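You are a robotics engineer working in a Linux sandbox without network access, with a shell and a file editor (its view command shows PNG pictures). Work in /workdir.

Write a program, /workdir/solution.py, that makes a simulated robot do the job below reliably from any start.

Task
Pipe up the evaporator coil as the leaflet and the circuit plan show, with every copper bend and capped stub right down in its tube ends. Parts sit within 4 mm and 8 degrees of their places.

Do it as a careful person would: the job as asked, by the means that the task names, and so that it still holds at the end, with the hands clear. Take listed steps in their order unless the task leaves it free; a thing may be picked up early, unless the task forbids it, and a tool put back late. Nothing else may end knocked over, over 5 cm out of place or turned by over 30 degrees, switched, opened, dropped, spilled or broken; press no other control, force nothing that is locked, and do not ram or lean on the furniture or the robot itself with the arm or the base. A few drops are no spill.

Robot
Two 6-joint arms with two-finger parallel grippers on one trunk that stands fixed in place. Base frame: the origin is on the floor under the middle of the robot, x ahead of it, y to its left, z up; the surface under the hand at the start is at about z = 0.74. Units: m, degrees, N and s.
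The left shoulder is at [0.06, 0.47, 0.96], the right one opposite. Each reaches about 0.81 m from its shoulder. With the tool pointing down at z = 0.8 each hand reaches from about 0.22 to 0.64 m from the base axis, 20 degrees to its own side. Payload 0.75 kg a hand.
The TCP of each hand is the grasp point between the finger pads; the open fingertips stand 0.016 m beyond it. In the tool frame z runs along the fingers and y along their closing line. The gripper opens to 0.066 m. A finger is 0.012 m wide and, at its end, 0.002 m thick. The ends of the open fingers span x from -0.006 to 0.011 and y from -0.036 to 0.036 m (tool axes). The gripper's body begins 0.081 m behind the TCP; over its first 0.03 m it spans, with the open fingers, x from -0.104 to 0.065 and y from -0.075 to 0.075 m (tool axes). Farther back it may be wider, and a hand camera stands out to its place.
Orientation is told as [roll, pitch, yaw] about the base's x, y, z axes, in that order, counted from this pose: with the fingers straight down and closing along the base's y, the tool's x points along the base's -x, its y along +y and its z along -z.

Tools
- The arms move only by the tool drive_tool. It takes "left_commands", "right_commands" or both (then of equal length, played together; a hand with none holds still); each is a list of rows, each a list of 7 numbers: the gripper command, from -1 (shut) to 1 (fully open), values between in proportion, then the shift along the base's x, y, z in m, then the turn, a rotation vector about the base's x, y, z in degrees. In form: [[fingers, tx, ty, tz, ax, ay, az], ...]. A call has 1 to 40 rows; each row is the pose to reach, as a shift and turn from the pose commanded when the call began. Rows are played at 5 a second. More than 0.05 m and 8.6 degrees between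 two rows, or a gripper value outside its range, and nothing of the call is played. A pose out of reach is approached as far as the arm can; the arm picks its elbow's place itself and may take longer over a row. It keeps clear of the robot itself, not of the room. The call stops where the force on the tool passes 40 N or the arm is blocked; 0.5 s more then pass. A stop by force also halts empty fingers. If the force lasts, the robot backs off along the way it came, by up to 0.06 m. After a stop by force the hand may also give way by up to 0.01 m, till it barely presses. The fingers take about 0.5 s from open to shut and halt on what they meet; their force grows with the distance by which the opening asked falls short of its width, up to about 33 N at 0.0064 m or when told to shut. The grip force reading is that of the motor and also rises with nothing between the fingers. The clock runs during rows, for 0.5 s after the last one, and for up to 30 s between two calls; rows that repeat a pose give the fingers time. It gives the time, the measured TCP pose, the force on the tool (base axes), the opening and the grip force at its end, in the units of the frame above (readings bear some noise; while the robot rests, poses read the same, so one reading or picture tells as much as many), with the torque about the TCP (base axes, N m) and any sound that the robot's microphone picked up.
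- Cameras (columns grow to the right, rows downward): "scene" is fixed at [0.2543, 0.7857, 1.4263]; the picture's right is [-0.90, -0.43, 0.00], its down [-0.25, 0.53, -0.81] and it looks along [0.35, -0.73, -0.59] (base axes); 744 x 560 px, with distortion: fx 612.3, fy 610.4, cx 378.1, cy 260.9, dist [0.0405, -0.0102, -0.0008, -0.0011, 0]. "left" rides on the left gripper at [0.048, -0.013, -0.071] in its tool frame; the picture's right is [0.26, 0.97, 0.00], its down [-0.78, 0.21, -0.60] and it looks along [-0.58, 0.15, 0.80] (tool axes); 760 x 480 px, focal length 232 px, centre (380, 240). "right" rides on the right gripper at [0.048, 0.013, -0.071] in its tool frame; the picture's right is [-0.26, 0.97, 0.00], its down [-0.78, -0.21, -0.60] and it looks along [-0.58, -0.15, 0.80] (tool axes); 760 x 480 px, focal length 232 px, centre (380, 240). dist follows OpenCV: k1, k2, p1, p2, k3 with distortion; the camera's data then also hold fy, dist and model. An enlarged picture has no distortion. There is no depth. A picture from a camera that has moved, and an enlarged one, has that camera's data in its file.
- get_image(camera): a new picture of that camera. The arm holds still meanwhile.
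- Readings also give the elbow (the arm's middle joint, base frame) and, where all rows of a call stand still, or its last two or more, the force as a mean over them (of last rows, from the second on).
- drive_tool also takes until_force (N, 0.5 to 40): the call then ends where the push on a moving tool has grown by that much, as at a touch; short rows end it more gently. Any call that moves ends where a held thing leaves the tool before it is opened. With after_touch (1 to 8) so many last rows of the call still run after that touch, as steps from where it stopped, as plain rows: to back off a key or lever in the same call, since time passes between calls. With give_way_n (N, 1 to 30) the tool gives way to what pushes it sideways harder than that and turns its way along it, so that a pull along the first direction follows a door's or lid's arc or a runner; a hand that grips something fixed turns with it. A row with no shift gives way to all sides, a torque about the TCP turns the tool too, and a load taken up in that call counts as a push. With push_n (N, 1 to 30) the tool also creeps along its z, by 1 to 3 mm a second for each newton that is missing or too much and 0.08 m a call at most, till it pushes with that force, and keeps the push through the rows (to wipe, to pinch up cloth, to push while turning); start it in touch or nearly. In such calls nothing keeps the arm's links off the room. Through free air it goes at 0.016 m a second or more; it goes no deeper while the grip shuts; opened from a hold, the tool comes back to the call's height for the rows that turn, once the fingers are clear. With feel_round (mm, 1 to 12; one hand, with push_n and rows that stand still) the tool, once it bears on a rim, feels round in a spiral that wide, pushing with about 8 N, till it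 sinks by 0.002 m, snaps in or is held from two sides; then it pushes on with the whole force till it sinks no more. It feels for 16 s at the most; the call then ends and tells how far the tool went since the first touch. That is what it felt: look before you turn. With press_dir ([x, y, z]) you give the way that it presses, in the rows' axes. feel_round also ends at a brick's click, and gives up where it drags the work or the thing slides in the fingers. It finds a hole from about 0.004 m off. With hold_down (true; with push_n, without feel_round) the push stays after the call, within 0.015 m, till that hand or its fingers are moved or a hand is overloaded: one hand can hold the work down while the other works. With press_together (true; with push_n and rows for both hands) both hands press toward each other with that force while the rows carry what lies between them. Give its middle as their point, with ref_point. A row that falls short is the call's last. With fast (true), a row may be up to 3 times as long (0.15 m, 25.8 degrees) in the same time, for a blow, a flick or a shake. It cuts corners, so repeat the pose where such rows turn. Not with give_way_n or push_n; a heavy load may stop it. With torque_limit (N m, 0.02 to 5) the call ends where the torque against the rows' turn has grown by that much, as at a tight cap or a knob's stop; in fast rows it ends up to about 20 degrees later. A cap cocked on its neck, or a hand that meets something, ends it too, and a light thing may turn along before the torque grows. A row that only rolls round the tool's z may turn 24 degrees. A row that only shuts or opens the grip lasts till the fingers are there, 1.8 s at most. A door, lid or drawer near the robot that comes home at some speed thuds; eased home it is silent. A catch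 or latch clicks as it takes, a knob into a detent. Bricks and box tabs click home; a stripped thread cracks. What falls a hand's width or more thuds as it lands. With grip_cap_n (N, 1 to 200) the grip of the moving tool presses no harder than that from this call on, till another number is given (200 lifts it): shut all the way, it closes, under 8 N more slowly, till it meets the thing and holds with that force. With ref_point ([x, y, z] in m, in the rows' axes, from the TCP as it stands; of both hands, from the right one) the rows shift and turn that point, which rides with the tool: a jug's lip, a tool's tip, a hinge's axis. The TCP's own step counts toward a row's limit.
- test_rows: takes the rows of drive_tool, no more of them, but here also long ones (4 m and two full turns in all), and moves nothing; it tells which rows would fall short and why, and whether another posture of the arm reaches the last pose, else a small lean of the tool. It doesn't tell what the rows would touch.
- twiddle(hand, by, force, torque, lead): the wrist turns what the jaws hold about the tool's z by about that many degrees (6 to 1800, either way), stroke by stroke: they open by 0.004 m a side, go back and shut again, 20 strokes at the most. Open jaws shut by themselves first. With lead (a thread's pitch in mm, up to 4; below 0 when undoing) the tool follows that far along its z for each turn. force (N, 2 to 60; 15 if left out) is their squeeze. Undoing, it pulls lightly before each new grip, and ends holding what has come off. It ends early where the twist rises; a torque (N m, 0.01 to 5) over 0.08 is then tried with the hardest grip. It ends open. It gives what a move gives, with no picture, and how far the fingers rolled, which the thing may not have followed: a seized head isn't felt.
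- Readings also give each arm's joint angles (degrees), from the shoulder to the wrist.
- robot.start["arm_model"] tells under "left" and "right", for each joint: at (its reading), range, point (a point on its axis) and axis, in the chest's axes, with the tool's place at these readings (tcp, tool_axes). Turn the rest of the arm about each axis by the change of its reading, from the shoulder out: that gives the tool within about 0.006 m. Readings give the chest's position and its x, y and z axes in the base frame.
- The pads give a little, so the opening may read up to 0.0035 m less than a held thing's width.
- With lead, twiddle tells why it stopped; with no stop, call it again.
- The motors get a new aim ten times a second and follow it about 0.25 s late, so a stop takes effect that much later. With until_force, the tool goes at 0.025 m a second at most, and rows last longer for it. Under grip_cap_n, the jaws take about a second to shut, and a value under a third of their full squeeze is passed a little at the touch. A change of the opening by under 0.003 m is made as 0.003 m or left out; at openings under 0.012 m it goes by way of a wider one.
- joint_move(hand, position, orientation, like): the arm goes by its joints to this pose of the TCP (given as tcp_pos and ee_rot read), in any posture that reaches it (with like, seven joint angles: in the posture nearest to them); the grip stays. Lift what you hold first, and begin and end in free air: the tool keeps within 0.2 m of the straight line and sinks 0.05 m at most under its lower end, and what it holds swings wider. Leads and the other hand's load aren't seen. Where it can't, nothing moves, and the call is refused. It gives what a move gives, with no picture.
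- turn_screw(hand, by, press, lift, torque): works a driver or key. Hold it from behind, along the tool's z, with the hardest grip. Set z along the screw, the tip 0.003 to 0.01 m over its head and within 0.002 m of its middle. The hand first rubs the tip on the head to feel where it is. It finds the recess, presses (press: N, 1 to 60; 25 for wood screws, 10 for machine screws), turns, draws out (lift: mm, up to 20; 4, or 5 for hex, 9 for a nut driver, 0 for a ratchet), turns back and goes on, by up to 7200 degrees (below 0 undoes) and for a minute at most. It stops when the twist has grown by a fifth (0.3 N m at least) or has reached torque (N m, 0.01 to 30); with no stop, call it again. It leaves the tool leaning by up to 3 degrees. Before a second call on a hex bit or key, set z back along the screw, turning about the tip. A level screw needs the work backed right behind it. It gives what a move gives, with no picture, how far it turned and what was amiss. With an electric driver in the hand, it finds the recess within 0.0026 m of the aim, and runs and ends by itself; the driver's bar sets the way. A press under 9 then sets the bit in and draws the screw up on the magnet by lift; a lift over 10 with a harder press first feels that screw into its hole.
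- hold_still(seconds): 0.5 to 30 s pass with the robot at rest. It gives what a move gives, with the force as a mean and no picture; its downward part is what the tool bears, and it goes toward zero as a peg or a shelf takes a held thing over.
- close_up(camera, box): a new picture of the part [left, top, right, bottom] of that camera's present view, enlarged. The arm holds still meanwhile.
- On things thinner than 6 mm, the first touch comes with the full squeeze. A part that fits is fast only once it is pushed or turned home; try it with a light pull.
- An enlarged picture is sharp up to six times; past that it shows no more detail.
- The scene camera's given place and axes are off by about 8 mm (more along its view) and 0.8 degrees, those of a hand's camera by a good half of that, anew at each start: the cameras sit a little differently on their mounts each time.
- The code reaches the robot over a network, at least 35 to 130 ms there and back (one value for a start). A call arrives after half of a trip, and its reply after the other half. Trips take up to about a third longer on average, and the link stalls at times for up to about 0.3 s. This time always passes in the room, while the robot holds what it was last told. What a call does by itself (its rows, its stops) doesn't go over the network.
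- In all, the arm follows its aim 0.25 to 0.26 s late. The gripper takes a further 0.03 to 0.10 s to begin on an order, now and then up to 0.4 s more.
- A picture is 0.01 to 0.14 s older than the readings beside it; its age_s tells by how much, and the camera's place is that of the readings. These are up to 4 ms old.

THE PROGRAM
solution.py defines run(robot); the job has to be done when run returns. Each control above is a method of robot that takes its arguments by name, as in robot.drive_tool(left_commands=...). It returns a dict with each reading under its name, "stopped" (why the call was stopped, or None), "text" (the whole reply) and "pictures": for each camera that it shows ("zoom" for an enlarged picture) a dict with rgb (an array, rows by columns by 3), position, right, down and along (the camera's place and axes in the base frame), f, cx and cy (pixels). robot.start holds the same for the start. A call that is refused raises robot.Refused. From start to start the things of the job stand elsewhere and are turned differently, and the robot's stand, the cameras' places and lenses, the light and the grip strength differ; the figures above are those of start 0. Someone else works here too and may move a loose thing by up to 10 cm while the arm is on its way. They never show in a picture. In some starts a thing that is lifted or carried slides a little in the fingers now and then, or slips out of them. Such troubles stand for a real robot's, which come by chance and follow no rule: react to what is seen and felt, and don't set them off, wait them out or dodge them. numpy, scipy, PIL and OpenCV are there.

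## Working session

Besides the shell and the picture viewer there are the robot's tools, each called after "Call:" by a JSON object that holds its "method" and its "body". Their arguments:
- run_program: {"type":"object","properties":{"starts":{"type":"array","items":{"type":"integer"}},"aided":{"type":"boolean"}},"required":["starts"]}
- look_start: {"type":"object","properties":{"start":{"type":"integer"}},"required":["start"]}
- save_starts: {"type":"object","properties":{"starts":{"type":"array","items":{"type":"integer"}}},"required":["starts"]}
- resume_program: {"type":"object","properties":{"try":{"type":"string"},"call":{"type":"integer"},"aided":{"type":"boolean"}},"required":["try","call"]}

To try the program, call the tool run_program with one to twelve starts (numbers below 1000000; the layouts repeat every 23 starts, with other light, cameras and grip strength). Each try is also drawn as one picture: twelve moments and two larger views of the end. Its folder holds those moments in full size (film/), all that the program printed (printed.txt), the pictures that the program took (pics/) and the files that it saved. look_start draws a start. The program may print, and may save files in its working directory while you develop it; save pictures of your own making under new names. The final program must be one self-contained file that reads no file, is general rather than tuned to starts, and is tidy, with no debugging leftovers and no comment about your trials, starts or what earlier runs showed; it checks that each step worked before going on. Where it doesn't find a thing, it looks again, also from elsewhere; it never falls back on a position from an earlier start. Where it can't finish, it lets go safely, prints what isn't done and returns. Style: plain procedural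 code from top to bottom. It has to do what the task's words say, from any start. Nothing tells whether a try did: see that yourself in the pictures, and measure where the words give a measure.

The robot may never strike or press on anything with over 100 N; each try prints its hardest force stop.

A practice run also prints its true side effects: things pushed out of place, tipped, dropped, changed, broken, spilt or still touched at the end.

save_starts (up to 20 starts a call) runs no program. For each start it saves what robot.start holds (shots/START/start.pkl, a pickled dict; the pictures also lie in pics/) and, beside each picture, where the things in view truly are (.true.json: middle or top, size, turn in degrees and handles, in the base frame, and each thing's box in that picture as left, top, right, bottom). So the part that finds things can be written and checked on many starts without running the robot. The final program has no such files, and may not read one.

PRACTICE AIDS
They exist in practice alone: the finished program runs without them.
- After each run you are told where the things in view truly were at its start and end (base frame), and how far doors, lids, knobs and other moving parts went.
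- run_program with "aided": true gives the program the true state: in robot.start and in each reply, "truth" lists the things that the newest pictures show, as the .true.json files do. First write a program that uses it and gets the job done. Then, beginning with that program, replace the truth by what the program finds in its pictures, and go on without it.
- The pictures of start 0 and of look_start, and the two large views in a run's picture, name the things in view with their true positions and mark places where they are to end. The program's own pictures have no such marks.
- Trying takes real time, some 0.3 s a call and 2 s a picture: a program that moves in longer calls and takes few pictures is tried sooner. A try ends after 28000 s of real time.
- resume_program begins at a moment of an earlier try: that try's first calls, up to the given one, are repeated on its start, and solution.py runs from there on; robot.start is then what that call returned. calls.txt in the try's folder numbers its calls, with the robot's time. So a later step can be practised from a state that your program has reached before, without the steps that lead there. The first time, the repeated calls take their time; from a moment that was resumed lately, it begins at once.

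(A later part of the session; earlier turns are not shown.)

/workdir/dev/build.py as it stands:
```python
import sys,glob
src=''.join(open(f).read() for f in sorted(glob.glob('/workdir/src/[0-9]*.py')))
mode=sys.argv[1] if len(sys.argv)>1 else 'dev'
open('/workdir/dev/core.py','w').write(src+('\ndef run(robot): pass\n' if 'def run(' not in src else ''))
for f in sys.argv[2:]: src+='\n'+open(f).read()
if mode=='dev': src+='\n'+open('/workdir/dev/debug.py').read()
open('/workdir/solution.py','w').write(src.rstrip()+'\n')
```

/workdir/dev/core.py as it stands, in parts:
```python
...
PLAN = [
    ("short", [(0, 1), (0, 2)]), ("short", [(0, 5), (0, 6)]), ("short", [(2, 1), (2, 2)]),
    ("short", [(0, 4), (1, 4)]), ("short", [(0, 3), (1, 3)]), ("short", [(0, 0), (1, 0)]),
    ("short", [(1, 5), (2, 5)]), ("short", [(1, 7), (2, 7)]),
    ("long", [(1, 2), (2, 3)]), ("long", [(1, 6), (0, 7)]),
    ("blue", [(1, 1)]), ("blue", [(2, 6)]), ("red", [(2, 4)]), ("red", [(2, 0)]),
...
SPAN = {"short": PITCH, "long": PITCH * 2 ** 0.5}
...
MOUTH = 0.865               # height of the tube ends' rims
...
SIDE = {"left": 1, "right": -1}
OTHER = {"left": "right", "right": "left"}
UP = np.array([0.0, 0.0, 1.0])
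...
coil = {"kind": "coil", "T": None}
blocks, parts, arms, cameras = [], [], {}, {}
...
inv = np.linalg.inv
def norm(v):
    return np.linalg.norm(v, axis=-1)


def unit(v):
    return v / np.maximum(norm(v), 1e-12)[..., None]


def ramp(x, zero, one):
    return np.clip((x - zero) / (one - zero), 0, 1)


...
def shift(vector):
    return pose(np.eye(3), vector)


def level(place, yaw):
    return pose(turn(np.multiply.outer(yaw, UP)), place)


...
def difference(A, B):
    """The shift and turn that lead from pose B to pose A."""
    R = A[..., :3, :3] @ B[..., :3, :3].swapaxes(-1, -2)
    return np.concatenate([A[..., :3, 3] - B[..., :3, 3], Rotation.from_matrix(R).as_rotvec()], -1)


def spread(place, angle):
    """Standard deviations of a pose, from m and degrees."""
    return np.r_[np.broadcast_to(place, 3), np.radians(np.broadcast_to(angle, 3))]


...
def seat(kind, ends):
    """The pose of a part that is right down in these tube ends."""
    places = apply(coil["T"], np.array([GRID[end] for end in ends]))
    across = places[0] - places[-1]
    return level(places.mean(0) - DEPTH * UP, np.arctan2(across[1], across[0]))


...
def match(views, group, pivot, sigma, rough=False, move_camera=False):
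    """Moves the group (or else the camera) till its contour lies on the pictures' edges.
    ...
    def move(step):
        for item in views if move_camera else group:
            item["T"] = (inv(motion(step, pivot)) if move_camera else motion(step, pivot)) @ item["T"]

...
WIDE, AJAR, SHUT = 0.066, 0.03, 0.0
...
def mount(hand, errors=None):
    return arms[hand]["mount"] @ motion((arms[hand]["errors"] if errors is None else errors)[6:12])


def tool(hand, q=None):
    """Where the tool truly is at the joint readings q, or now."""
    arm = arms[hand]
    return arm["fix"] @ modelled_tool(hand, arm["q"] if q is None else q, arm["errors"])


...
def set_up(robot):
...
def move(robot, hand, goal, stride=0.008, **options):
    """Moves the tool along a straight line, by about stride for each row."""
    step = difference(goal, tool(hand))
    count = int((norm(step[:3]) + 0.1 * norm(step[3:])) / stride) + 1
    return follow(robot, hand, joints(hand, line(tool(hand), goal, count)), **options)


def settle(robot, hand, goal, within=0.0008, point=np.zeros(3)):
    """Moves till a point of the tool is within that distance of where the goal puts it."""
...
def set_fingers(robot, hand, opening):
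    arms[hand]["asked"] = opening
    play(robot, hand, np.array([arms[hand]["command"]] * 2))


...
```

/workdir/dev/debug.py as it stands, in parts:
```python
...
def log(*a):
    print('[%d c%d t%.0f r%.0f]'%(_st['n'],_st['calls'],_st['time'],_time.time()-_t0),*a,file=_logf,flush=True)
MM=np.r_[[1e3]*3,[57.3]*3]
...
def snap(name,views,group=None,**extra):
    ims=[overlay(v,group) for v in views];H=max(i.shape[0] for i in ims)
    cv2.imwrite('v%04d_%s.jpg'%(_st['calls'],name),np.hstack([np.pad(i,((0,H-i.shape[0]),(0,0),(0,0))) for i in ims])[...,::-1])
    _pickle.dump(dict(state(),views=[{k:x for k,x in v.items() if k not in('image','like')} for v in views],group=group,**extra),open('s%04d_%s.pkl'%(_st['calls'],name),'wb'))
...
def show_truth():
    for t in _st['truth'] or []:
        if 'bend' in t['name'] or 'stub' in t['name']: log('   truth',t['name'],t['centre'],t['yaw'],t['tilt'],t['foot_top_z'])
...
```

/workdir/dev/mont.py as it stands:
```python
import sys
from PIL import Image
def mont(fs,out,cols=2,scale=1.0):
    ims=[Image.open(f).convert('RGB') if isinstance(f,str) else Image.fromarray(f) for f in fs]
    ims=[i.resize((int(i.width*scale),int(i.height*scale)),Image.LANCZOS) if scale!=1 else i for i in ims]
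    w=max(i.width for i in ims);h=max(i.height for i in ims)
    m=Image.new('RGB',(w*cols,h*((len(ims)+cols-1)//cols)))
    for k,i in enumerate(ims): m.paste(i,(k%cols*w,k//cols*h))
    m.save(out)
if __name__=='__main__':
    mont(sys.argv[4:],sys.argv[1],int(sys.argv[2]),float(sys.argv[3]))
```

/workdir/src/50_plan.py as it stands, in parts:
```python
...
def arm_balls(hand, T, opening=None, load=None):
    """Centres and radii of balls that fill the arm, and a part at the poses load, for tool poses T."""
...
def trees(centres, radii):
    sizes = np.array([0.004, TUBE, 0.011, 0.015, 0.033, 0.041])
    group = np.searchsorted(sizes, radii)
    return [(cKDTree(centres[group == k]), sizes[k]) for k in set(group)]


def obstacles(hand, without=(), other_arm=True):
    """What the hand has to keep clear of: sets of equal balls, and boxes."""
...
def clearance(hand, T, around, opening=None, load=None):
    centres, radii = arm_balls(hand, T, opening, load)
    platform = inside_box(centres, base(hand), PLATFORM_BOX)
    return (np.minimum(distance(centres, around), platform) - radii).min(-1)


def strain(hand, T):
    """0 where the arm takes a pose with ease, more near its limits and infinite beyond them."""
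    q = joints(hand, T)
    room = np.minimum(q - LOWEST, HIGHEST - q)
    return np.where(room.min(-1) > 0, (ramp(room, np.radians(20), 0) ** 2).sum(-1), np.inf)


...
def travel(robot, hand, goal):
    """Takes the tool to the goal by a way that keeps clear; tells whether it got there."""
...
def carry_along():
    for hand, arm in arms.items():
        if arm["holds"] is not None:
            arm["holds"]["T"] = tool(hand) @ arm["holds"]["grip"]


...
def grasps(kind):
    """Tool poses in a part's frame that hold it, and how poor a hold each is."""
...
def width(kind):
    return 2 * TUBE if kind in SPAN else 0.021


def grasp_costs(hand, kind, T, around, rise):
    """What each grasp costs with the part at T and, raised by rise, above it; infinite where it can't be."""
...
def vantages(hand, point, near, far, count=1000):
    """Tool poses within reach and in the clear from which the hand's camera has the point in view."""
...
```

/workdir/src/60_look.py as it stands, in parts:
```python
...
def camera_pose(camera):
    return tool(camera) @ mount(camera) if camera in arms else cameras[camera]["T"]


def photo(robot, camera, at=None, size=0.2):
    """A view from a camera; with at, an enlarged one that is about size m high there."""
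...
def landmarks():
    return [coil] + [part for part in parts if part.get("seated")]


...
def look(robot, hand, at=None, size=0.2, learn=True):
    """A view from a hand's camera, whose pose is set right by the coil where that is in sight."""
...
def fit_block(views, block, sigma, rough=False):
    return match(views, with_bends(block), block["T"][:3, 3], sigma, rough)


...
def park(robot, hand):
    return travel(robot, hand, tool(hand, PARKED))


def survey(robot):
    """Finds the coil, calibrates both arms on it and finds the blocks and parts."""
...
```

View /workdir/start0/pics/000_scene.png

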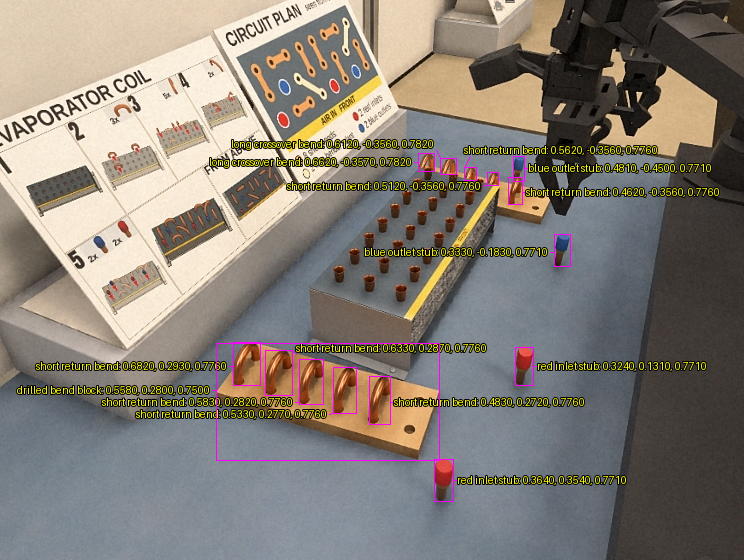

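```bash
cd /workdir && cat > src/70_pick.py <<'EOF'
# ---------------------------------------------------------------- picking

RISE = 0.035


def backed(T, by):
    return T @ shift([0, 0, -by])


def alike(kind, T):
    """The poses in which a part looks as it does at T."""
    count = 2 if kind in SPAN else 12
    return T @ level(np.zeros(3), np.arange(count) * 2 * np.pi / count)


def seat_costs(hand, kind, ends):
    around = obstacles(hand, other_arm=False)
    return np.min([grasp_costs(hand, kind, T, around, RISE) for T in alike(kind, seat(kind, ends))], 0)


def refit(view, part, rough=False):
    if part.get("block"):
        return fit_block([view], part["block"], spread(0.004, [0.6, 0.6, 1]), rough)
    return match([view], [part], part["T"][:3, 3], spread([0.004, 0.004, 0.002], 0.5), rough)


def pick(robot, hand, part, grasp):
    arm, kind = arms[hand], part["kind"]
    arm["asked"] = width(kind) + 0.016
    if not travel(robot, hand, backed(part["T"] @ grasp, 0.06)):
        return False
    refit(look(robot, hand), part, rough=True)
    move(robot, hand, backed(part["T"] @ grasp, 0.025))
    refit(look(robot, hand, learn=False), part)
    move(robot, hand, part["T"] @ grasp)
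    settle(robot, hand, part["T"] @ grasp)
    view = look(robot, hand, learn=False)
    refit(view, part)
    settle(robot, hand, part["T"] @ grasp)
    snap("pick", [view])
    set_fingers(robot, hand, SHUT)
    log("shut", arm["opening"], _st["last"][hand + "_grip_force"])
    part.update(grip=inv(tool(hand)) @ part["T"], block=None, sunk_to=0)
    arm["holds"] = part
    move(robot, hand, shift(0.03 * UP) @ tool(hand), 0.003)
    carry_along()
    return True


EOF
cat > dev/e2.py <<'EOF'
def rel(T): return difference(inv(coil['T'])@T,np.eye(4))*MM
def observer(robot,hand,point,holder):
    T=vantages(hand,point,0.2,0.45,3000)
    eye=(T@mount(hand))[:,:3,3]
    own=unit((point-camera_pose(holder)[:3,3])*[1,1,0]);s=unit(point-eye)
    balls=trees(*arm_balls(holder,tool(holder)))
    rays=point+np.linspace(.12,1,20)[:,None,None]*(eye-point)
    free=np.min([t.query(rays)[0]-r for t,r in balls],0).min(0)
    score=-np.abs(unit(s*[1,1,0])@own)+2*s[:,2]-2*norm(eye-point)+ramp(free,0,.02)*3
    for k in np.argsort(-score)[:5]:
        if travel(robot,hand,T[k]): return True
def scene_view(robot,point):
    v=photo(robot,'scene',point,.16)
    match([v],landmarks(),point,spread(.003,.3),move_camera=True);return v
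def measure(robot,hand,S,tag):
    part=arms[hand]['holds'];p=S[:3,3]+.03*UP
    own=look(robot,hand,p,.12,learn=False);sc=scene_view(robot,p);ob=look(robot,OTHER[hand],p,.14,learn=False)
    T0=part['T'];log('prior',difference(T0,S)*MM)
    for name,vs in(('own',[own]),('own+sc',[own,sc]),('own+ob',[own,ob]),('all',[own,sc,ob])):
        part['T']=T0;match(vs,[part],T0[:3,3],spread(.002,3));match(vs,[part],T0[:3,3],spread(.002,3));log(tag,name,difference(part['T'],S)*MM)
    part['grip']=inv(tool(hand))@part['T']
    snap(tag,[own,sc,ob]);return
def run(robot):
    set_up(robot)
    survey(robot)
    _st['all']=False
    for kind,ends,hand in (('short',PLAN[0][1],'left'),('short',PLAN[1][1],'right'),('red',PLAN[13][1],'left'),('blue',PLAN[11][1],'right')):
        part=min((p for p in parts if p['kind']==kind and not p.get('seated') and p['T'][1,3]*SIDE[hand]>0),key=lambda p:norm(p['T'][:3,3]-[.45,.35*SIDE[hand],.75]))
        cost=grasps(kind)[1]+grasp_costs(hand,kind,part['T'],obstacles(hand,[part],False),RISE)+seat_costs(hand,kind,ends)
        g=grasps(kind)[0][cost.argmin()];log('PICK',kind,hand,cost.min(),np.isfinite(cost).sum(),g[:3,3]*1e3,g[:3,2],g[:3,1])
        if not np.isfinite(cost.min()): continue
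        pick(robot,hand,part,g)
        v=look(robot,hand,part['T'][:3,3]+.03*UP,.12,learn=False);snap('lifted',[v],[part])
        Ss=alike(kind,seat(kind,ends));Ts=Ss@inv(part['grip'])
        c=strain(hand,Ts)+strain(hand,shift(RISE*UP)@Ts)+ramp(clearance(hand,Ts,obstacles(hand,other_arm=False)),.008,0)*3
        S=Ss[c.argmin()];at=lambda h:shift(h*UP)@S@inv(part['grip'])
        travel(robot,hand,at(.035));look(robot,hand)
        observer(robot,OTHER[hand],S[:3,3]+.02*UP,hand);look(robot,OTHER[hand])
        measure(robot,hand,S,'hover')
        move(robot,hand,at(.026),.004);move(robot,hand,at(.019),.004);carry_along()
        measure(robot,hand,S,'low')
        for h in(.015,.012,.009,.006,.003): move(robot,hand,at(h),.002,touching=h<.014)
        carry_along();measure(robot,hand,S,'in')
        for h in(0,-.003,-.006): move(robot,hand,at(h),.002,touching=True)
        carry_along();measure(robot,hand,S,'down')
        set_fingers(robot,hand,width(kind)+.014)
        measure(robot,hand,S,'open')
        arms[hand]['holds']=None;part['seated']=True;part['sunk_to']=MOUTH+.001
        move(robot,hand,backed(tool(hand),.04))
        park(robot,hand);park(robot,OTHER[hand])
        photo(robot,'scene');show_truth()
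EOF
python3 dev/build.py dev dev/e2.py && python3 dev/mock.py 0 && grep -v "match\|move" /tmp/mock0/log.txt | tail -n +38 | cut -c1-170 | head -60
```

```text
released short [[0.2, 0.8, -20.1], [0.0, 0.7, -18.0]]
released short [[-0.1, -0.3, -19.9], [-0.1, -0.3, -20.0]]
released red [[-0.8, -0.1, -18.9]]
released blue [[-0.3, 0.2, -18.9]]
MOCK 0 0 seated 4 sim 397 pics 105 real 39
[0 c55 t140 r14] travel left True [446.08 318.74 845.68] q [ -8.  16. 124. -68.  31. -47.] err [ 0.29  0.37 -0.45  0.03  0.07  0.1 ] cpu 0.1
[0 c56 t140 r14] look left False 8 fix [0. 0. 0. 0. 0. 0.]
[0 c58 t142 r14] look left False 8 fix [0. 0. 0. 0. 0. 0.]
[0 c60 t143 r14] look left False 8 fix [0. 0. 0. 0. 0. 0.]
[0 c61 t144 r14] shut 0.0107 30.0
[0 c63 t147 r15] look left False 8 fix [0. 0. 0. 0. 0. 0.]
[0 c65 t157 r15] travel left True [600.36  87.41 936.37] q [ -28.   49.   44.  -24.   56. -112.] err [ 0.14 -0.2   0.34 -0.04  0.02 -0.01] cpu 0.1
[0 c66 t157 r15] look left True 9 fix [-0.29 -0.11  0.12  0.03 -0.1   0.05]
[0 c68 t165 r15] travel right True [550.87  -9.89 970.03] q [40. 41. 55. 11. 41. -3.] err [-0.4  -0.67 -0.14  0.01  0.05 -0.06] cpu 0.1
[0 c69 t165 r15] look right True 9 fix [-0.23 -0.33 -0.12 -0.05 -0.08  0.05]
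[0 c70 t165 r15] look left True 9 fix [ 0.18 -0.22  0.31  0.09  0.11  0.  ]
[0 c72 t165 r15] look right True 9 fix [ 0.14 -0.1  -0.2  -0.13  0.1   0.05]
[0 c72 t165 r15] prior [-0.03 -0.22 35.98  0.21  0.11  0.01]
[0 c72 t165 r15] hover own [-0.34 -0.42 35.19  0.88  0.1   0.05]
[0 c72 t165 r16] hover own+sc [-0.54 -0.43 35.01  0.87  0.42  0.27]
[0 c72 t165 r16] hover own+ob [-0.41 -0.66 34.6   0.25  0.36  0.09]
[0 c72 t165 r16] hover all [-0.45 -0.67 34.62  0.27  0.39  0.19]
[0 c75 t167 r16] look left True 9 fix [ 0.45 -0.14  0.19  0.19  0.21 -0.05]
[0 c77 t167 r16] look right True 9 fix [ 0.1  -0.17 -0.3  -0.07 -0.03 -0.04]
[0 c77 t167 r16] prior [ 0.04  0.28 19.17 -0.02  0.05  0.  ]
[0 c77 t167 r16] low own [ 0.2  -0.02 19.77 -0.74 -0.31 -0.1 ]
[0 c77 t167 r16] low own+sc [-0.1   0.68 19.95  0.66 -0.02  0.1 ]
[0 c77 t167 r16] low own+ob [ 0.06  0.1  19.35 -0.53 -0.03 -0.13]
[0 c77 t167 r16] low all [ 0.07  0.16 19.35 -0.32 -0.07 -0.06]
[0 c83 t173 r17] look left True 9 fix [ 0.33 -0.21  0.31  0.21  0.15 -0.1 ]
[0 c85 t173 r17] look right True 9 fix [-0.02 -0.48 -0.29 -0.04 -0.04 -0.07]
[0 c85 t173 r17] prior [-0.4  -0.46  3.11 -0.08  0.    0.03]
[0 c85 t173 r17] in own [-0.59 -0.37  3.97 -0.33  0.01  0.18]
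[0 c85 t173 r17] in own+sc [-0.47 -1.75  3.78 -3.12 -0.06  0.02]
[0 c85 t173 r17] in own+ob [-0.49 -0.83  3.13 -0.95  0.13 -0.06]
[0 c85 t173 r17] in all [-0.65 -1.38  3.18 -2.22  0.3  -0.03]
[0 c89 t177 r17] look left True 9 fix [-0.04 -0.16  0.26  0.01  0.26 -0.03]
[0 c91 t177 r18] look right True 9 fix [ 0.03 -0.34 -0.27 -0.05  0.09 -0.07]
[0 c91 t177 r18] prior [-0.31 -0.24 -6.01 -0.17  0.02  0.11]
[0 c91 t177 r18] down own [-0.08 -0.13 -5.15 -0.26 -0.51  0.26]
[0 c91 t177 r18] down own+sc [-0.15  1.01 -5.48  2.71 -0.32  0.29]
[0 c91 t177 r18] down own+ob [-0.05  0.69 -6.03  2.25 -0.28 -0.04]
[0 c91 t177 r18] down all [-0.23  0.57 -6.04  1.98 -0.07  0.16]
[0 c93 t178 r18] look left True 9 fix [ 0.7  -0.09  0.48  0.06  0.19  0.02]
[0 c95 t178 r18] look right True 9 fix [-0.12 -0.42 -0.27  0.06 -0.09 -0.06]
[0 c95 t178 r18] prior [-0.23  0.57 -6.04  2.   -0.02  0.15]
[0 c95 t178 r18] open own [-0.63  1.7   0.86  3.29  0.72  0.14]
[0 c95 t178 r18] open own+sc [-0.62  1.74  0.84  3.41  0.7   0.22]
[0 c95 t178 r18] open own+ob [-0.24  1.53  0.09  3.44  0.45 -0.12]
[0 c95 t178 r19] open all [-0.45  1.53  0.03  3.51  0.71  0.09]
[0 c98 t189 r19] travel left True [ 337.4   464.18 1099.91] q [ -0. -30. 114.   0.  70.  -0.] err [-0.07 -0.24 -0.05  0.   -0.06  0.04] cpu 0.1
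[0 c100 t197 r19] travel right True [ 333.01 -462.81 1092.1 ] q [ -0. -30. 115.   0.  70.  -0.] err [0.16 0.42 0.6  0.12 0.06 0.13] cpu 0.1
[0 c101 t197 r20] PICK short right 0.5448130426769349 473 [-13.99   0.93  50.23] [ 0.43 -0.25 -0.87] [-0.09 -0.97  0.23]
[0 c103 t203 r20] travel right True [ 431.2  -393.77  852.47] q [ -2.  13. 121.  42.  42.  55.] err [-0.47  0.51 -0.32  0.06  0.19  0.12] cpu 0.1
[0 c104 t203 r20] look right False 9 fix [0. 0. 0. 0. 0. 0.]
[0 c106 t205 r20] look right False 9 fix [0. 0. 0. 0. 0. 0.]
[0 c108 t207 r20] look right False 9 fix [0. 0. 0. 0. 0. 0.]
[0 c109 t208 r20] shut 0.0107 30.0
[0 c111 t211 r20] look right False 9 fix [0. 0. 0. 0. 0. 0.]
[0 c113 t220 r21] travel right True [ 598.92 -140.65  937.55] q [ 26.  46.  45.  16.  65. 112.] err [ 0.34 -0.98 -0.15 -0.12 -0.05 -0.14] cpu 0.1
[0 c114 t220 r21] look right True 10 fix [-0.48 -0.12  0.13  0.05 -0.08 -0.13]
[0 c116 t229 r21] travel left True [556.96   4.24 996.55] q [-35.  48.  39. -27.  55.  74.] err [-0.21  0.16 -1.04  0.1  -0.02 -0.08] cpu 0.1
[0 c117 t229 r21] look left True 10 fix [-0.01 -0.2  -0.47 -0.05  0.03  0.19]
[0 c118 t229 r21] look right True 10 fix [ 0.4  -0.49  0.16 -0.05  0.16 -0.11]
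[0 c120 t229 r21] look left True 10 fix [ 0.49 -0.27  0.09  0.15  0.15  0.07]
```

Call:
{"method": "run_program", "body": {"starts": [0,3], "aided": true}}

```text
start 0: the program ran to its end; ended at 475 s after 267 calls; force stops 0; side effects: none; picture: runs/010_start0/film.png
truly, at the start (base frame, m): short return bend middle [0.483, 0.272, 0.776], turned -84.0 degrees; short return bend middle [0.533, 0.277, 0.776], turned -84.0 degrees; short return bend middle [0.583, 0.282, 0.776], turned -84.0 degrees; short return bend middle [0.633, 0.287, 0.776], turned -84.0 degrees; short return bend middle [0.682, 0.293, 0.776], turned -84.0 degrees; red inlet stub middle [0.364, 0.354, 0.771], turned 62.0 degrees; red inlet stub middle [0.324, 0.131, 0.771], turned -39.0 degrees; short return bend middle [0.462, -0.356, 0.776], turned -90.0 degrees; short return bend middle [0.512, -0.356, 0.776], turned -90.0 degrees; short return bend middle [0.562, -0.356, 0.776], turned -90.0 degrees; long crossover bend middle [0.612, -0.356, 0.782], turned -90.0 degrees; long crossover bend middle [0.662, -0.357, 0.782], turned -90.0 degrees; blue outlet stub middle [0.333, -0.183, 0.771], turned 46.0 degrees; blue outlet stub middle [0.481, -0.45, 0.771], turned -138.0 degrees; drilled bend block middle [0.558, 0.28, 0.75], turned -84.0 degrees
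truly, at the end (base frame, m): short return bend middle [0.607, 0.072, 0.884], turned -92.0 degrees; short return bend middle [0.533, 0.277, 0.776], turned -84.0 degrees; short return bend middle [0.583, 0.282, 0.776], turned -84.0 degrees; short return bend middle [0.633, 0.287, 0.776], turned -84.0 degrees; short return bend middle [0.682, 0.293, 0.776], turned -84.0 degrees; red inlet stub middle [0.508, 0.148, 0.889], turned -179.0 degrees; red inlet stub middle [0.324, 0.131, 0.771], turned -39.0 degrees; short return bend middle [0.605, -0.128, 0.888], turned 90.0 degrees; short return bend middle [0.511, -0.356, 0.776], turned -90.0 degrees; short return bend middle [0.561, -0.356, 0.776], turned -90.0 degrees; long crossover bend middle [0.611, -0.356, 0.782], turned -90.0 degrees; long crossover bend middle [0.661, -0.357, 0.782], turned -90.0 degrees; blue outlet stub middle [0.503, -0.153, 0.884], turned -139.0 degrees; drilled bend block middle [0.536, -0.356, 0.75], turned -90.0 degrees; drilled bend block middle [0.558, 0.28, 0.75], turned -84.0 degrees

start 3: the program ran to its end; ended at 486 s after 275 calls; force stops 0; side effects: none; picture: runs/010_start3/film.png
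truly, at the start (base frame, m): short return bend middle [0.547, 0.309, 0.776], turned -109.0 degrees; short return bend middle [0.594, 0.293, 0.776], turned -109.0 degrees; short return bend middle [0.642, 0.277, 0.776], turned -109.0 degrees; short return bend middle [0.689, 0.261, 0.776], turned -109.0 degrees; short return bend middle [0.737, 0.245, 0.776], turned -109.0 degrees; red inlet stub middle [0.266, 0.203, 0.771], turned 59.0 degrees; red inlet stub middle [0.413, 0.215, 0.771], turned -68.0 degrees; short return bend middle [0.496, -0.398, 0.776], turned -88.0 degrees; short return bend middle [0.546, -0.396, 0.776], turned -88.0 degrees; short return bend middle [0.596, -0.394, 0.776], turned -88.0 degrees; long crossover bend middle [0.646, -0.392, 0.782], turned -88.0 degrees; long crossover bend middle [0.696, -0.39, 0.782], turned -88.0 degrees; blue outlet stub middle [0.393, -0.312, 0.771], turned -84.0 degrees; blue outlet stub middle [0.267, -0.331, 0.771], turned 88.0 degrees; blue buffer capacitor middle [0.527, 0.954, 0.768], turned -95.0 degrees; drilled bend block middle [0.571, -0.395, 0.75], turned -88.0 degrees
truly, at the end (base frame, m): short return bend middle [0.614, 0.032, 0.887], turned -95.0 degrees; short return bend middle [0.594, 0.293, 0.776], turned -109.0 degrees; short return bend middle [0.642, 0.277, 0.776], turned -109.0 degrees; short return bend middle [0.689, 0.261, 0.776], turned -109.0 degrees; short return bend middle [0.737, 0.245, 0.776], turned -109.0 degrees; red inlet stub middle [0.522, 0.115, 0.889], turned -61.0 degrees; red inlet stub middle [0.413, 0.215, 0.771], turned -68.0 degrees; short return bend middle [0.597, -0.167, 0.888], turned 85.0 degrees; short return bend middle [0.546, -0.396, 0.776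], turned -88.0 degrees; short return bend middle [0.596, -0.394, 0.776], turned -88.0 degrees; long crossover bend middle [0.646, -0.392, 0.782], turned -88.0 degrees; long crossover bend middle [0.696, -0.39, 0.782], turned -88.0 degrees; blue outlet stub middle [0.495, -0.184, 0.887], turned -83.0 degrees; blue outlet stub middle [0.267, -0.331, 0.771], turned 88.0 degrees; drilled bend block middle [0.571, -0.395, 0.75], turned -88.0 degrees
```

```bash
cd /workdir && awk '/PICK/{f=1} f' runs/010_start0/log.txt | grep -v "match\|look\|truth.*0.776\|truth.*0.782\|truth.*0.771" | sed 's/^\[0 //; s/ r[0-9]*\]/]/; s/  */ /g' | cut -c1-190 | head -100
```

```text
c51 t139] PICK short left 0.9328208174399848 290 [14.42 0.55 49.16] [-0.64 -0.18 -0.75] [-0.07 0.98 -0.18]
c53 t146] travel left True [473.53 331.33 839.89] q [ -3. 21. 119. -66. 40. -48.] err [ 0.95 0.53 0.1 -0.21 -0.13 -0.1 ] cpu 0.0
c55 t148] move left [ 6.38 -20.37 -27.92 -1. -0.23 0.08] err [ 1.54 -1.26 1.02 0.42 -0.26 -0.02] F [-7.0, 0.7, 3.5] open 0.029 
c57 t150] move left [ 4.54 -14.53 -19.51 -0.51 0.33 0.05] err [-0.85 1.06 -0.05 0.03 -0.02 0.25] F [-5.5, 1.5, 4.1] open 0.029 
c58 t151] move left [ 0.85 -1.06 0.05 -0.03 0.02 -0.25] err [-0.93 0.35 -1.54 -0.18 0.2 0.35] F [-6.3, 1.2, 3.4] open 0.029 
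c59 t152] move left [ 0.93 -0.35 1.54 0.18 -0.2 -0.35] err [ 0.91 0.6 -0.79 0.02 0.38 0.41] F [0.3, 0.8, -3.9] open 0.029 
c60 t153] move left [-0.91 -0.6 0.79 -0.02 -0.38 -0.41] err [-0.34 0.26 -0.84 -0.07 -0.11 0.12] F [7.5, 0.0, -5.6] open 0.029 
c61 t154] move left [ 0.34 -0.26 0.84 0.07 0.11 -0.12] err [ 1.54 -0.09 0.64 -0.26 -0.03 0.25] F [3.7, 0.5, -4.6] open 0.029 
c62 t155] move left [-1.54 0.09 -0.64 0.26 0.03 -0.25] err [-0.86 -0.22 -0.54 -0.28 0.27 0.09] F [8.2, -1.2, -4.5] open 0.029 
c64 t156] move left [ 1.01 0.18 0.41 0.3 -0.25 -0.17] err [-2.04 0.22 -0.43 0.01 0.27 -0.13] F [-0.4, 1.3, -4.3] open 0.029 
c65 t157] move left [ 2.04 -0.22 0.43 -0.01 -0.27 0.13] err [ 0.77 -0.35 0.17 -0.18 0.03 0.06] F [-7.0, 2.0, 3.8] open 0.029 
c66 t158] move left [-0.77 0.35 -0.17 0.18 -0.03 -0.06] err [ 0.67 -0.46 -0.04 -0.19 0.18 0.23] F [2.7, -0.1, -4.8] open 0.029 
c67 t159] move left [-0.67 0.46 0.04 0.19 -0.18 -0.23] err [ 0.77 -0.45 0.36 -0.18 0.11 0.19] F [6.0, -0.3, -7.3] open 0.029 
c68 t160] move left [-0.77 0.45 -0.36 0.18 -0.11 -0.19] err [ 0.66 -0.35 0.25 -0.08 0.11 0.09] F [7.1, 0.0, -4.8] open 0.029 
c69 t161] shut 0.0112 33.2
c70 t164] move left [ 0. 0. 30. 0. 0. 0.] err [-2.23 0.34 0.16 0.1 0.33 -0.35] F [6.4, -0.8, -6.7] open 0.0112 
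c73 t173] travel left True [615.5 94.51 936.5 ] q [ -27. 51. 42. -35. 60. -107.] err [-1.35 -0.09 0.4 -0.22 0.14 -0.07] cpu 0.0
c76 t182] travel right True [539.86 18.38 973.38] q [ 50. 41. 55. -21. 43. 33.] err [ 0.91 0.51 -1.83 0.21 0.56 -0.3 ] cpu 0.0
c80 t182] prior [-1.14 -0.85 37.44 -0.16 -0.39 0.1 ]
c80 t182] hover own [-0.76 -2.61 35.26 -1.44 0.18 0.91]
c80 t182] hover own+sc [-0.96 1.8 41.61 1.89 -0.99 0.88]
c80 t182] hover own+ob [-0.15 -1.22 38.33 4.17 -1.36 -0.08]
c80 t182] hover all [ 1.4 -1.15 38.89 2.33 -3.21 1.29]
c81 t185] move left [ 1.62 3.12 -13.44 -2.33 3.21 -1.29] err [ 3.28 -0.54 1.65 -0.2 -1.12 -0.05] F [2.6, -2.4, 2.1] open 0.0112 
c82 t186] move left [-3.28 0.54 -8.65 0.2 1.12 0.05] err [-1.33 0.71 -6.14 0.17 0.69 -0.26] F [-18.8, 8.5, -0.6] open 0.0112 
c85 t186] prior [-1.18 0.48 13.35 0.5 1.17 -0.56]
c85 t186] low own [-3.47 -0.83 10.19 -2.46 4.35 -0.85]
c85 t186] low own+sc [-3.27 -0.51 10.77 -2.46 4.09 -1.09]
c85 t186] low own+ob [-3.16 0.37 11.78 -1.44 3.9 -1.23]
c85 t186] low all [-3.3 0.21 11.72 -1.57 4.05 -0.96]
c86 t189] move left [-0.45 -1.53 3.83 1.57 -4.05 0.96] err [ 1.47 -1.49 2.55 -0.27 -0.42 0.04] F [20.1, -10.0, -1.4] open 0.0112 
c87 t191] move left [-1.47 1.49 -5.55 0.27 0.42 -0.04] err [-0.64 -0.23 2.8 0.02 -0.37 -0.13] F [9.4, -5.1, -1.9] open 0.0112 
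c88 t192] move left [ 0.64 0.23 -5.8 -0.02 0.37 0.13] err [-1.19 -0.45 -0.08 0.22 -0.31 -0.31] F [-5.4, 1.9, 3.1] open 0.0112 
c89 t194] move left [ 1.19 0.45 -2.92 -0.22 0.31 0.31] err [-0.6 -0.67 2.62 -0.09 -0.36 -0.24] F [-17.5, 7.1, 1.7] open 0.0112 
c90 t195] move left [ 0.6 0.67 -5.62 0.09 0.36 0.24] err [ 1.6 -1.47 5.89 -0.33 -0.72 -0.11] F [-15.1, 6.7, 3.1] open 0.011 
c93 t195] prior [ 2.19 -1.76 8.98 -0.33 -0.72 -0.11]
c93 t195] in own [ 0.56 -1.63 7.56 -0.08 1.33 -0.48]
c93 t195] in own+sc [ 1.08 -1.4 7.13 1.07 0.81 -0.92]
c93 t195] in own+ob [ 0.38 0.01 8.78 2.42 1.21 -0.22]
c93 t195] in all [ 0.73 -0.13 9.55 1.63 0.74 -0.59]
c94 t198] move left [-1.51 1.53 -9.95 -1.63 -0.74 0.59] err [ 1.01 -0.39 8.65 -0.16 -0.44 0.19] F [15.6, -8.1, 1.4] open 0.011 
c95 t201] move left [ -1.01 0.39 -11.65 0.16 0.44 -0.19] err [ 1.97 0.2 9.09 -0.91 -0.66 0.36] F [-8.0, 1.8, 5.9] open 0.011 
c96 t203] move left [ -1.97 -0.2 -12.09 0.91 0.66 -0.36] err [ 1.85 0.08 8.29 -0.55 -0.99 0.32] F [-1.7, 1.7, 5.6] open 0.011 
c99 t203] prior [ 1.75 -0.36 4.04 -0.63 -2.02 0.72]
c99 t203] down own [-1.31 -0.47 3.37 -0.47 1.63 -0. ]
c99 t203] down own+sc [ 0.18 0.71 2.04 4.33 0.36 -1.36]
c99 t203] down own+ob [-0.75 -0.05 3.44 1.37 0.94 -0.24]
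c99 t203] down all [ 0.34 0.86 4.41 3.53 -0.62 -1.01]
c103 t205] prior [-0.04 0.96 4.31 3.54 -0.55 -1.08]
c103 t205] open own [-1.11 1.09 3.04 3.66 1.45 -0.53]
c103 t205] open own+sc [-0.85 3.68 3.19 9.97 1.18 -0.66]
c103 t205] open own+ob [-0.57 0.38 4.11 2.61 0.56 -0.54]
c103 t205] open all [ 0.12 1.37 4.25 5.07 -0.39 -1.05]
c104 t208] move left [-8.96 27.13 27.99 0. 0. 0. ] err [-0.69 -0.16 1.53 -0.02 0.07 -0.18] F [16.9, -8.3, -2.5] open 0.027 
c106 t216] travel left True [ 344.56 474.83 1093.95] q [ -1. -32. 116. 1. 70. -2.] err [-0.61 1.89 -0.27 0.33 -0.02 0.58] cpu 0.0
c108 t225] travel right True [ 359.5 -463.47 1091.48] q [ 0. -30. 115. -0. 69. 1.] err [ 1.71 0.3 -0.44 0.05 -0.26 -0.47] cpu 0.0
c109 t225] truth short return bend [0.607, 0.072, 0.884] -92.0 3 [0.856, 0.913]
c109 t225] truth drilled bend block [0.537, -0.356, 0.75] -90.0 0 [0.74, 0.76]
c109 t225] PICK short right 0.4604703622450322 592 [ 8.32 -0.78 52.88] [-0.38 0.19 -0.9 ] [-0.07 -0.98 -0.18]
c111 t234] travel right True [ 485.89 -317.07 855.26] q [ 27. 37. 79. -15. 85. 124.] err [-2.55 -0.83 1.05 -0.15 0.15 -0.18] cpu 0.0
c113 t236] move right [ -3.51 -10.8 -33.74 -0.97 -0.09 0.12] err [ 2.29 -1.44 -1.73 0.42 -0.12 -0.3 ] F [-0.3, -0.1, 3.0] open 0.029 
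c115 t238] move right [ -6.88 -8.63 -20.86 -0.61 -0.03 0.29] err [-0.88 0.47 -0.76 0.08 0.28 0.05] F [1.0, 1.7, 2.6] open 0.029 
c116 t239] move right [ 0.88 -0.47 0.76 -0.08 -0.28 -0.05] err [-0.78 -0.54 -1.07 -0.23 0.01 -0.12] F [7.1, 4.3, -5.2] open 0.029 
c117 t240] move right [ 0.78 0.54 1.07 0.23 -0.01 0.12] err [ 2.22 0.67 1.08 0.08 -0.17 0.26] F [0.5, 0.8, -4.6] open 0.029 
c118 t241] move right [-2.22 -0.67 -1.08 -0.08 0.17 -0.26] err [ 0.32 -0.85 0.39 -0.13 -0.26 -0. ] F [10.5, 5.9, -4.5] open 0.029 
c119 t242] move right [-0.32 0.85 -0.39 0.13 0.26 0. ] err [-0.88 -0.64 0.02 -0.03 0.01 -0.22] F [-8.6, -3.4, 1.9] open 0.029 
c120 t243] move right [ 0.88 0.64 -0.02 0.03 -0.01 0.22] err [-1.18 -0.43 0.03 0.07 0.1 -0.26] F [-8.8, -4.5, 2.1] open 0.029 
c122 t244] move right [ 0.93 0.17 -0.45 -0.03 -0.31 0.35] err [ 1.86 0.22 0.4 0.02 -0.24 -0.11] F [-3.6, -2.5, 1.9] open 0.029 
c123 t245] move right [-1.86 -0.22 -0.4 -0.02 0.24 0.11] err [ 1.36 0.22 0.11 0.03 -0.15 -0.15] F [11.5, 4.6, -5.0] open 0.029 
c124 t246] move right [-1.36 -0.22 -0.11 -0.03 0.15 0.15] err [ 0.26 -0.39 -0.29 0.02 -0.15 -0.06] F [11.1, 3.9, -4.8] open 0.029 
c125 t247] shut 0.009 32.6
c126 t250] move right [ 0. 0. 30. 0. 0. 0.] err [-1.51 -0.39 -0.68 -0.14 0.49 0.04] F [0.4, 0.0, -5.6] open 0.009 
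c130 t263] travel right True [ 612.54 -127.39 939.58] q [ 28. 47. 44. 14. 68. -61.] err [-1.21 -0.42 -0.07 -0.23 -0.07 0.34] cpu 0.1
c133 t272] travel left True [534.73 -53.79 962.69] q [-53. 47. 49. 21. 37. -65.] err [-2.3 -3.46 1.33 -0.51 0.15 -0.05] cpu 0.0
c137 t272] prior [-1.82 -0.17 35.51 -0.59 -0.33 0.19]
c137 t272] hover own [-0.86 0.1 38.92 -0.1 -2.79 -0.36]
c137 t272] hover own+sc [-1.22 -0.65 39.92 -1.15 -2.68 -0.36]
c137 t272] hover own+ob [-1.61 -0.99 39.9 -0.64 -2.74 0.09]
c137 t272] hover all [-1.24 -1.31 39.6 -1.22 -2.62 -0.93]
c138 t275] move right [ 3.57 0.26 -13.71 1.22 2.62 0.93] err [-1.09 1.98 0.38 0.15 -0.35 0.06] F [-18.1, -8.2, -1.7] open 0.009 
c139 t276] move right [ 1.09 -1.98 -7.38 -0.15 0.35 -0.06] err [ 1. 0.68 -2.01 0.05 -0.35 -0.25] F [0.6, 1.2, 3.7] open 0.009 
c142 t276] prior [ 1.17 0.84 17.06 -0.13 -0.41 -0.27]
c142 t276] low own [ 1.8 2.46 15.76 1.11 -0.65 0.15]
c142 t276] low own+sc [ 0.88 0.82 15.97 -0.61 0.39 -0.05]
c142 t276] low own+ob [ 1.21 0.42 15.41 -0.89 0.19 -0.53]
c142 t276] low all [ 0.96 0.58 15.55 -0.54 0.37 -0.22]
c143 t278] move right [-1.26 -1.06 -0.62 0.54 -0.37 0.22] err [ 1.67 -0.9 2.58 0.06 -0.28 -0.42] F [21.3, 12.1, 0.8] open 0.009 
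c144 t280] move right [-1.67 0.9 -5.58 -0.06 0.28 0.42] err [ 0.26 1.15 -1.38 0.07 0.09 -0.07] F [3.8, 0.0, 3.2] open 0.009 
c145 t281] move right [-0.26 -1.15 -1.62 -0.07 -0.09 0.07] err [ 0.86 -0.13 2.33 0.28 0.09 0.04] F [16.9, 8.8, -0.8] open 0.009 
c146 t283] move right [-0.86 0.13 -5.33 -0.28 -0.09 -0.04] err [ 0.16 0.25 4.49 -0.12 -0.45 0.29] F [9.7, 4.1, -2.4] open 0.009 
c147 t284] move right [-0.16 -0.25 -7.49 0.12 0.45 -0.29] err [ 1.27 0.95 3.59 0.48 -0.46 0.07] F [1.8, -1.1, 5.9] open 0.009 
c150 t284] prior [ 1.88 1.73 5.54 1.07 -0.21 0.34]
c150 t284] in own [1.21 2.1 5.93 0.39 0.87 0.45]
c150 t284] in own+sc [ 0.01 1.27 6.36 -0.65 1.69 1.86]
c150 t284] in own+ob [-0.07 0.29 6.66 -0.12 1.93 0.22]
c150 t284] in all [-0.23 0.44 6.77 0.32 1.9 0.5 ]
c151 t287] move right [-1.44 -0.18 -6.7 -0.32 -1.9 -0.5 ] err [ 0.16 -0.06 6.6 0.01 -0.18 0.19] F [16.1, 6.8, 3.0] open 0.009 
c152 t289] move right [-0.16 0.06 -9.6 -0.01 0.18 -0.19] err [ 2.97 0.37 8.76 0.51 -0.63 -0.23] F [3.1, 1.4, 10.9] open 0.009 
c153 t291] move right [ -2.97 -0.37 -11.76 -0.51 0.63 0.23] err [ 4.08 0.78 11.23 0.6 -0.81 -0.52] F [-3.0, -3.2, 8.6] open 0.009 
c156 t291] prior [ 4.84 1.41 5.15 0.7 -0.87 -0.49]
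```

```bash
cd /workdir && awk '/PICK red/{f=1} f' runs/010_start0/log.txt | grep -v "match\|look\|truth.*0.776\|truth.*0.782\|truth.*0.771\|own" | sed 's/^\[0 //; s/ r[0-9]*\]/]/; s/  */ /g' | cut -c1-150 | awk '/PICK/{p=0} /shut/{p=1} p||/PICK/' | head -70; grep -h truth runs/010_start3/log.txt | tail -14 | grep "0.88"; ls runs/010_start0/*.jpg | tail -32 | xargs -n1 basename | tr '\n' ' '
```

```text
c166 t314] PICK red left 0.5022315280535735 413 [ 2.4 -2.2 51.79] [-0.05 0.05 -1. ] [ 0.68 0.74 -0. ]
c173 t325] shut 0.0195 33.1
c174 t328] move left [ 0. 0. 30. 0. 0. 0.] err [-2.03 1.76 -1.45 0.34 0.51 0.12] F [0.0, 0.4, -4.3] open 0.0195 
c177 t338] travel left True [516.31 159.82 938.14] q [ -34. 41. 51. -4. 86. -111.] err [-0.09 1.51 -1.14 -0.11 0.58 -0.22] cpu 0.0
c181 t349] travel right True [373.12 106.88 997.76] q [ 75. 49. 38. -43. 72. 69.] err [-4.84 1.68 -3.81 -0.46 0.48 -0.14] cpu 0.0
c185 t349] prior [-1.1 0.48 34.28 0.71 0.09 -0.3 ]
c185 t349] hover all [-0.11 0.45 34.69 0.64 -2.38 -0.32]
c186 t352] move left [ 2.21 0.11 -8.74 -0.64 2.38 0.32] err [ 0.45 -0.5 0.89 -0.1 0.01 -0.39] F [-15.2, 9.8, -3.6] open 0.0195 
c187 t353] move left [-0.45 0.5 -7.89 0.1 -0.01 0.39] err [ 0.7 0.03 1.39 -0.4 0.07 0.11] F [16.6, -12.6, 0.2] open 0.0195 
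c190 t353] prior [ 0.65 -0.32 20.42 -0.4 0.07 0.11]
c190 t353] low all [ 0.26 -0.53 20.26 -0.41 0.75 0.1 ]
c191 t355] move left [-0.92 0.16 -5.21 0.41 -0.75 -0.1 ] err [-0.5 -0.55 -0.21 -0.21 0.19 0.34] F [16.3, -9.5, -0.2] open 0.0195 
c192 t357] move left [ 0.5 0.55 -2.79 0.21 -0.19 -0.34] err [-0.38 -0.53 0.19 -0.14 0.09 -0.15] F [16.3, -9.9, 0.6] open 0.0195 
c193 t358] move left [ 0.38 0.53 -3.19 0.14 -0.09 0.15] err [-0.27 -0.63 2.08 -0.18 -0.1 -0.24] F [12.2, -7.5, -0.7] open 0.0195 
c194 t359] move left [ 0.27 0.63 -5.08 0.18 0.1 0.24] err [ 0.14 -0.23 3.86 -0.46 -0.45 -0.21] F [9.0, -5.3, 10.8] open 0.0195 
c195 t361] move left [-0.14 0.23 -6.86 0.46 0.45 0.21] err [ 0.15 -0.14 6.75 -0.61 -0.72 -0.08] F [-10.2, 8.3, 6.6] open 0.0195 
c198 t361] prior [ 0.79 -0.68 9.78 -0.61 -0.72 -0.08]
c198 t361] in all [ 0.06 -0.73 10.12 -0.46 0.15 -0.09]
c199 t364] move left [ -0.21 0.33 -10.08 0.46 -0.15 0.09] err [ 0.52 -0.44 9.75 -0.68 -0.41 -0.24] F [5.6, -2.8, 14.6] open 0.0195 
c200 t366] move left [ -0.52 0.44 -12.75 0.68 0.41 0.24] err [ 0.04 -0.56 12.53 -0.88 -0.87 -0.4 ] F [-6.4, 5.0, 11.6] open 0.0195 
c201 t369] move left [ -0.04 0.56 -15.53 0.88 0.87 0.4 ] err [ 0.26 -0.33 11.83 -0.79 -0.89 -0.41] F [-3.0, 4.0, 11.5] open 0.0195 
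c204 t369] prior [ 1.02 -1.02 5.87 -0.79 -0.89 -0.41]
c208 t372] prior [ 0.82 -0.61 6.45 -0.1 -0.37 -0.4 ]
c208 t372] open all [ 0.47 -0.26 6.34 0.11 -0.33 -0.4 ]
c209 t374] move left [ 0.32 3.24 39.87 0. 0. 0. ] err [ 0.04 0.49 -0.69 0.03 0.1 -0.38] F [0.6, -0.8, -4.1] open 0.0355 
c211 t383] travel left True [ 348.34 473.91 1097.18] q [ -2. -31. 115. 2. 70. -2.] err [-0.71 0.47 -0.16 0.25 -0.2 0.27] cpu 0.0
c214 t394] travel right True [ 359.09 -463.8 1091.04] q [ -0. -30. 115. -0. 70. 0.] err [ 0.67 -0.6 1.04 -0.35 -0.2 -0.12] cpu 0.0
c215 t394] truth short return bend [0.607, 0.072, 0.884] -92.0 3 [0.856, 0.913]
c215 t394] truth red inlet stub [0.508, 0.148, 0.889] -179.0 1 [0.857, 0.92]
c215 t394] truth short return bend [0.605, -0.128, 0.888] 90.0 5 [0.859, 0.917]
c215 t394] truth drilled bend block [0.536, -0.356, 0.75] -90.0 0 [0.74, 0.76]
c215 t394] truth drilled bend block [0.558, 0.28, 0.75] -84.0 0 [0.74, 0.76]
c215 t394] PICK blue right 0.5021872245581711 404 [ 2.4 -2.2 51.79] [-0.05 0.05 -1. ] [ 0.68 0.74 -0. ]
c227 t411] shut 0.0195 33.1
c228 t414] move right [ 0. 0. 30. 0. 0. 0.] err [ 0.15 1.39 -0.57 0.17 0.01 0.04] F [1.5, -0.6, -6.2] open 0.0195 
c231 t421] travel right True [ 511.44 -145.41 936.05] q [35. 42. 50. 3. 89. 79.] err [ 0.66 0.03 1.43 0.01 0.09 -0.02] cpu 0.0
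c234 t431] travel left True [390.6 -97.74 993.67] q [-72. 46. 43. 40. 63. -41.] err [-2.57 -2.62 -0.95 0.03 0.34 -0.22] cpu 0.0
c238 t431] prior [-0.19 0.21 36.93 -0.24 0.16 -0.17]
c238 t431] hover all [-1.41 -1.17 36.04 -0. -1.42 -0.17]
c239 t434] move right [ 2.65 1.16 -10.04 0. 1.42 0.17] err [ 0.14 -0.71 0.78 -0.24 -0.08 0.11] F [-10.1, -6.2, -1.3] open 0.0195 
c240 t435] move right [-0.14 0.71 -7.78 0.24 0.08 -0.11] err [-0.02 0.19 -2.02 0.05 -0.07 0.07] F [2.5, 2.1, 2.6] open 0.0195 
c243 t435] prior [ 0.05 0.23 16.98 0.05 -0.07 0.07]
c243 t435] low all [ 0.08 0.2 17.68 -0.41 -0.17 0.07]
c244 t437] move right [ 0.07 -0.56 -2.68 0.41 0.17 -0.07] err [-0.78 0.26 0.9 -0.06 0.05 -0.05] F [16.9, 12.0, 0.6] open 0.0195 
c245 t439] move right [ 0.78 -0.26 -3.9 0.06 -0.05 0.05] err [-0.4 -0.12 0.52 0.15 0.26 0.04] F [-10.4, -6.3, 0.7] open 0.0195 
c246 t440] move right [ 0.4 0.12 -3.52 -0.15 -0.26 -0.04] err [ 0.39 0.58 2.69 0.23 -0.09 0.01] F [7.2, 5.3, 6.9] open 0.0192 
c247 t442] move right [-0.39 -0.58 -5.69 -0.23 0.09 -0.01] err [ 0.97 0.68 2.27 0.3 -0.3 -0.01] F [5.9, 3.8, 7.5] open 0.0192 
c248 t443] move right [-0.97 -0.68 -5.27 -0.3 0.3 0.01] err [ 0.66 0.58 3.54 0.45 -0.57 -0.15] F [10.0, 5.3, 9.1] open 0.0192 
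c251 t443] prior [ 1.15 0.96 6.54 0.45 -0.57 -0.15]
c251 t443] in all [-0.24 -0.05 7.25 -1.39 1.03 -0.16]
c252 t446] move right [-0.63 -1.13 -7.24 1.39 -1.03 0.16] err [-0.3 -0.26 7.1 0.35 -0.19 -0.08] F [9.7, 7.0, 6.0] open 0.0192 
c253 t448] move right [ 0.3 0.26 -10.1 -0.35 0.19 0.08] err [-0.2 -0.94 9.21 0.7 -0.11 -0.1 ] F [-10.9, -7.1, 8.5] open 0.0192 
c254 t450] move right [ 0.2 0.94 -12.21 -0.7 0.11 0.1 ] err [-0.22 -0.76 9.87 0.43 -0.54 0.09] F [-5.7, -4.7, 11.2] open 0.0192 
c257 t450] prior [ 0.24 -0.4 3.88 0.43 -0.54 0.09]
c261 t453] prior [ 0.26 -0.94 3.47 1.51 -0.94 0.64]
c261 t453] open all [ 0.66 0.28 2.85 3.45 -0.82 0.65]
c262 t456] move right [ 2.06 -3.95 39.75 0. 0. 0. ] err [ 0.26 -1.44 -0.65 -0.41 -0.02 0.21] F [0.9, 2.0, -4.8] open 0.0352 
c264 t465] travel right True [ 360.99 -467.42 1089.31] q [ -2. -30. 116. 1. 69. -2.] err [-0.37 -0.83 1.11 0.03 -0.57 -0.36] cpu 0.0
c266 t475] travel left True [ 350.06 478.01 1093. ] q [ 0. -31. 116. 0. 70. 0.] err [-1.86 1.31 -0.93 0.39 -0.22 0.21] cpu 0.0
c267 t475] truth short return bend [0.607, 0.072, 0.884] -92.0 3 [0.856, 0.913]
c267 t475] truth red inlet stub [0.508, 0.148, 0.889] -179.0 1 [0.857, 0.92]
c267 t475] truth short return bend [0.605, -0.128, 0.888] 90.0 5 [0.859, 0.917]
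c267 t475] truth blue outlet stub [0.503, -0.153, 0.884] -139.0 2 [0.853, 0.916]
c267 t475] truth drilled bend block [0.536, -0.356, 0.75] -90.0 0 [0.74, 0.76]
c267 t475] truth drilled bend block [0.558, 0.28, 0.75] -84.0 0 [0.74, 0.76]
c267 t475] end
[0 c275 t486 r635]    truth red inlet stub [0.522, 0.115, 0.889] -61.0 1 [0.857, 0.92]
[0 c275 t486 r635]    truth short return bend [0.597, -0.167, 0.888] 85.0 3 [0.859, 0.917]
[0 c275 t486 r635]    truth blue outlet stub [0.495, -0.184, 0.887] -83.0 4 [0.855, 0.919]
v0043_look.jpg v0046_look.jpg v0048_look.jpg v0050_look.jpg v0068_pick.jpg v0071_lifted.jpg v0080_hover.jpg v0085_low.jpg v0093_in.jpg v0099_down.jpg v0103_open.jpg v0124_pick.jpg v0127_lifted.jpg v0137_hover.jpg v0142_low.jpg v0150_in.jpg v0156_down.jpg v0160_open.jpg v0172_pick.jpg v0175_lifted.jpg v0185_hover.jpg v0190_low.jpg v0198_in.jpg v0204_down.jpg v0208_open.jpg v0226_pick.jpg v0229_lifted.jpg v0238_hover.jpg v0243_low.jpg v0251_in.jpg v0257_down.jpg v0261_open.jpg 
```

```bash
cd /workdir && cd runs/010_start0 && python3 ../../dev/mont.py /tmp/m.jpg 1 0.55 v0080_hover.jpg v0085_low.jpg v0103_open.jpg
```

```text
(no output)
```

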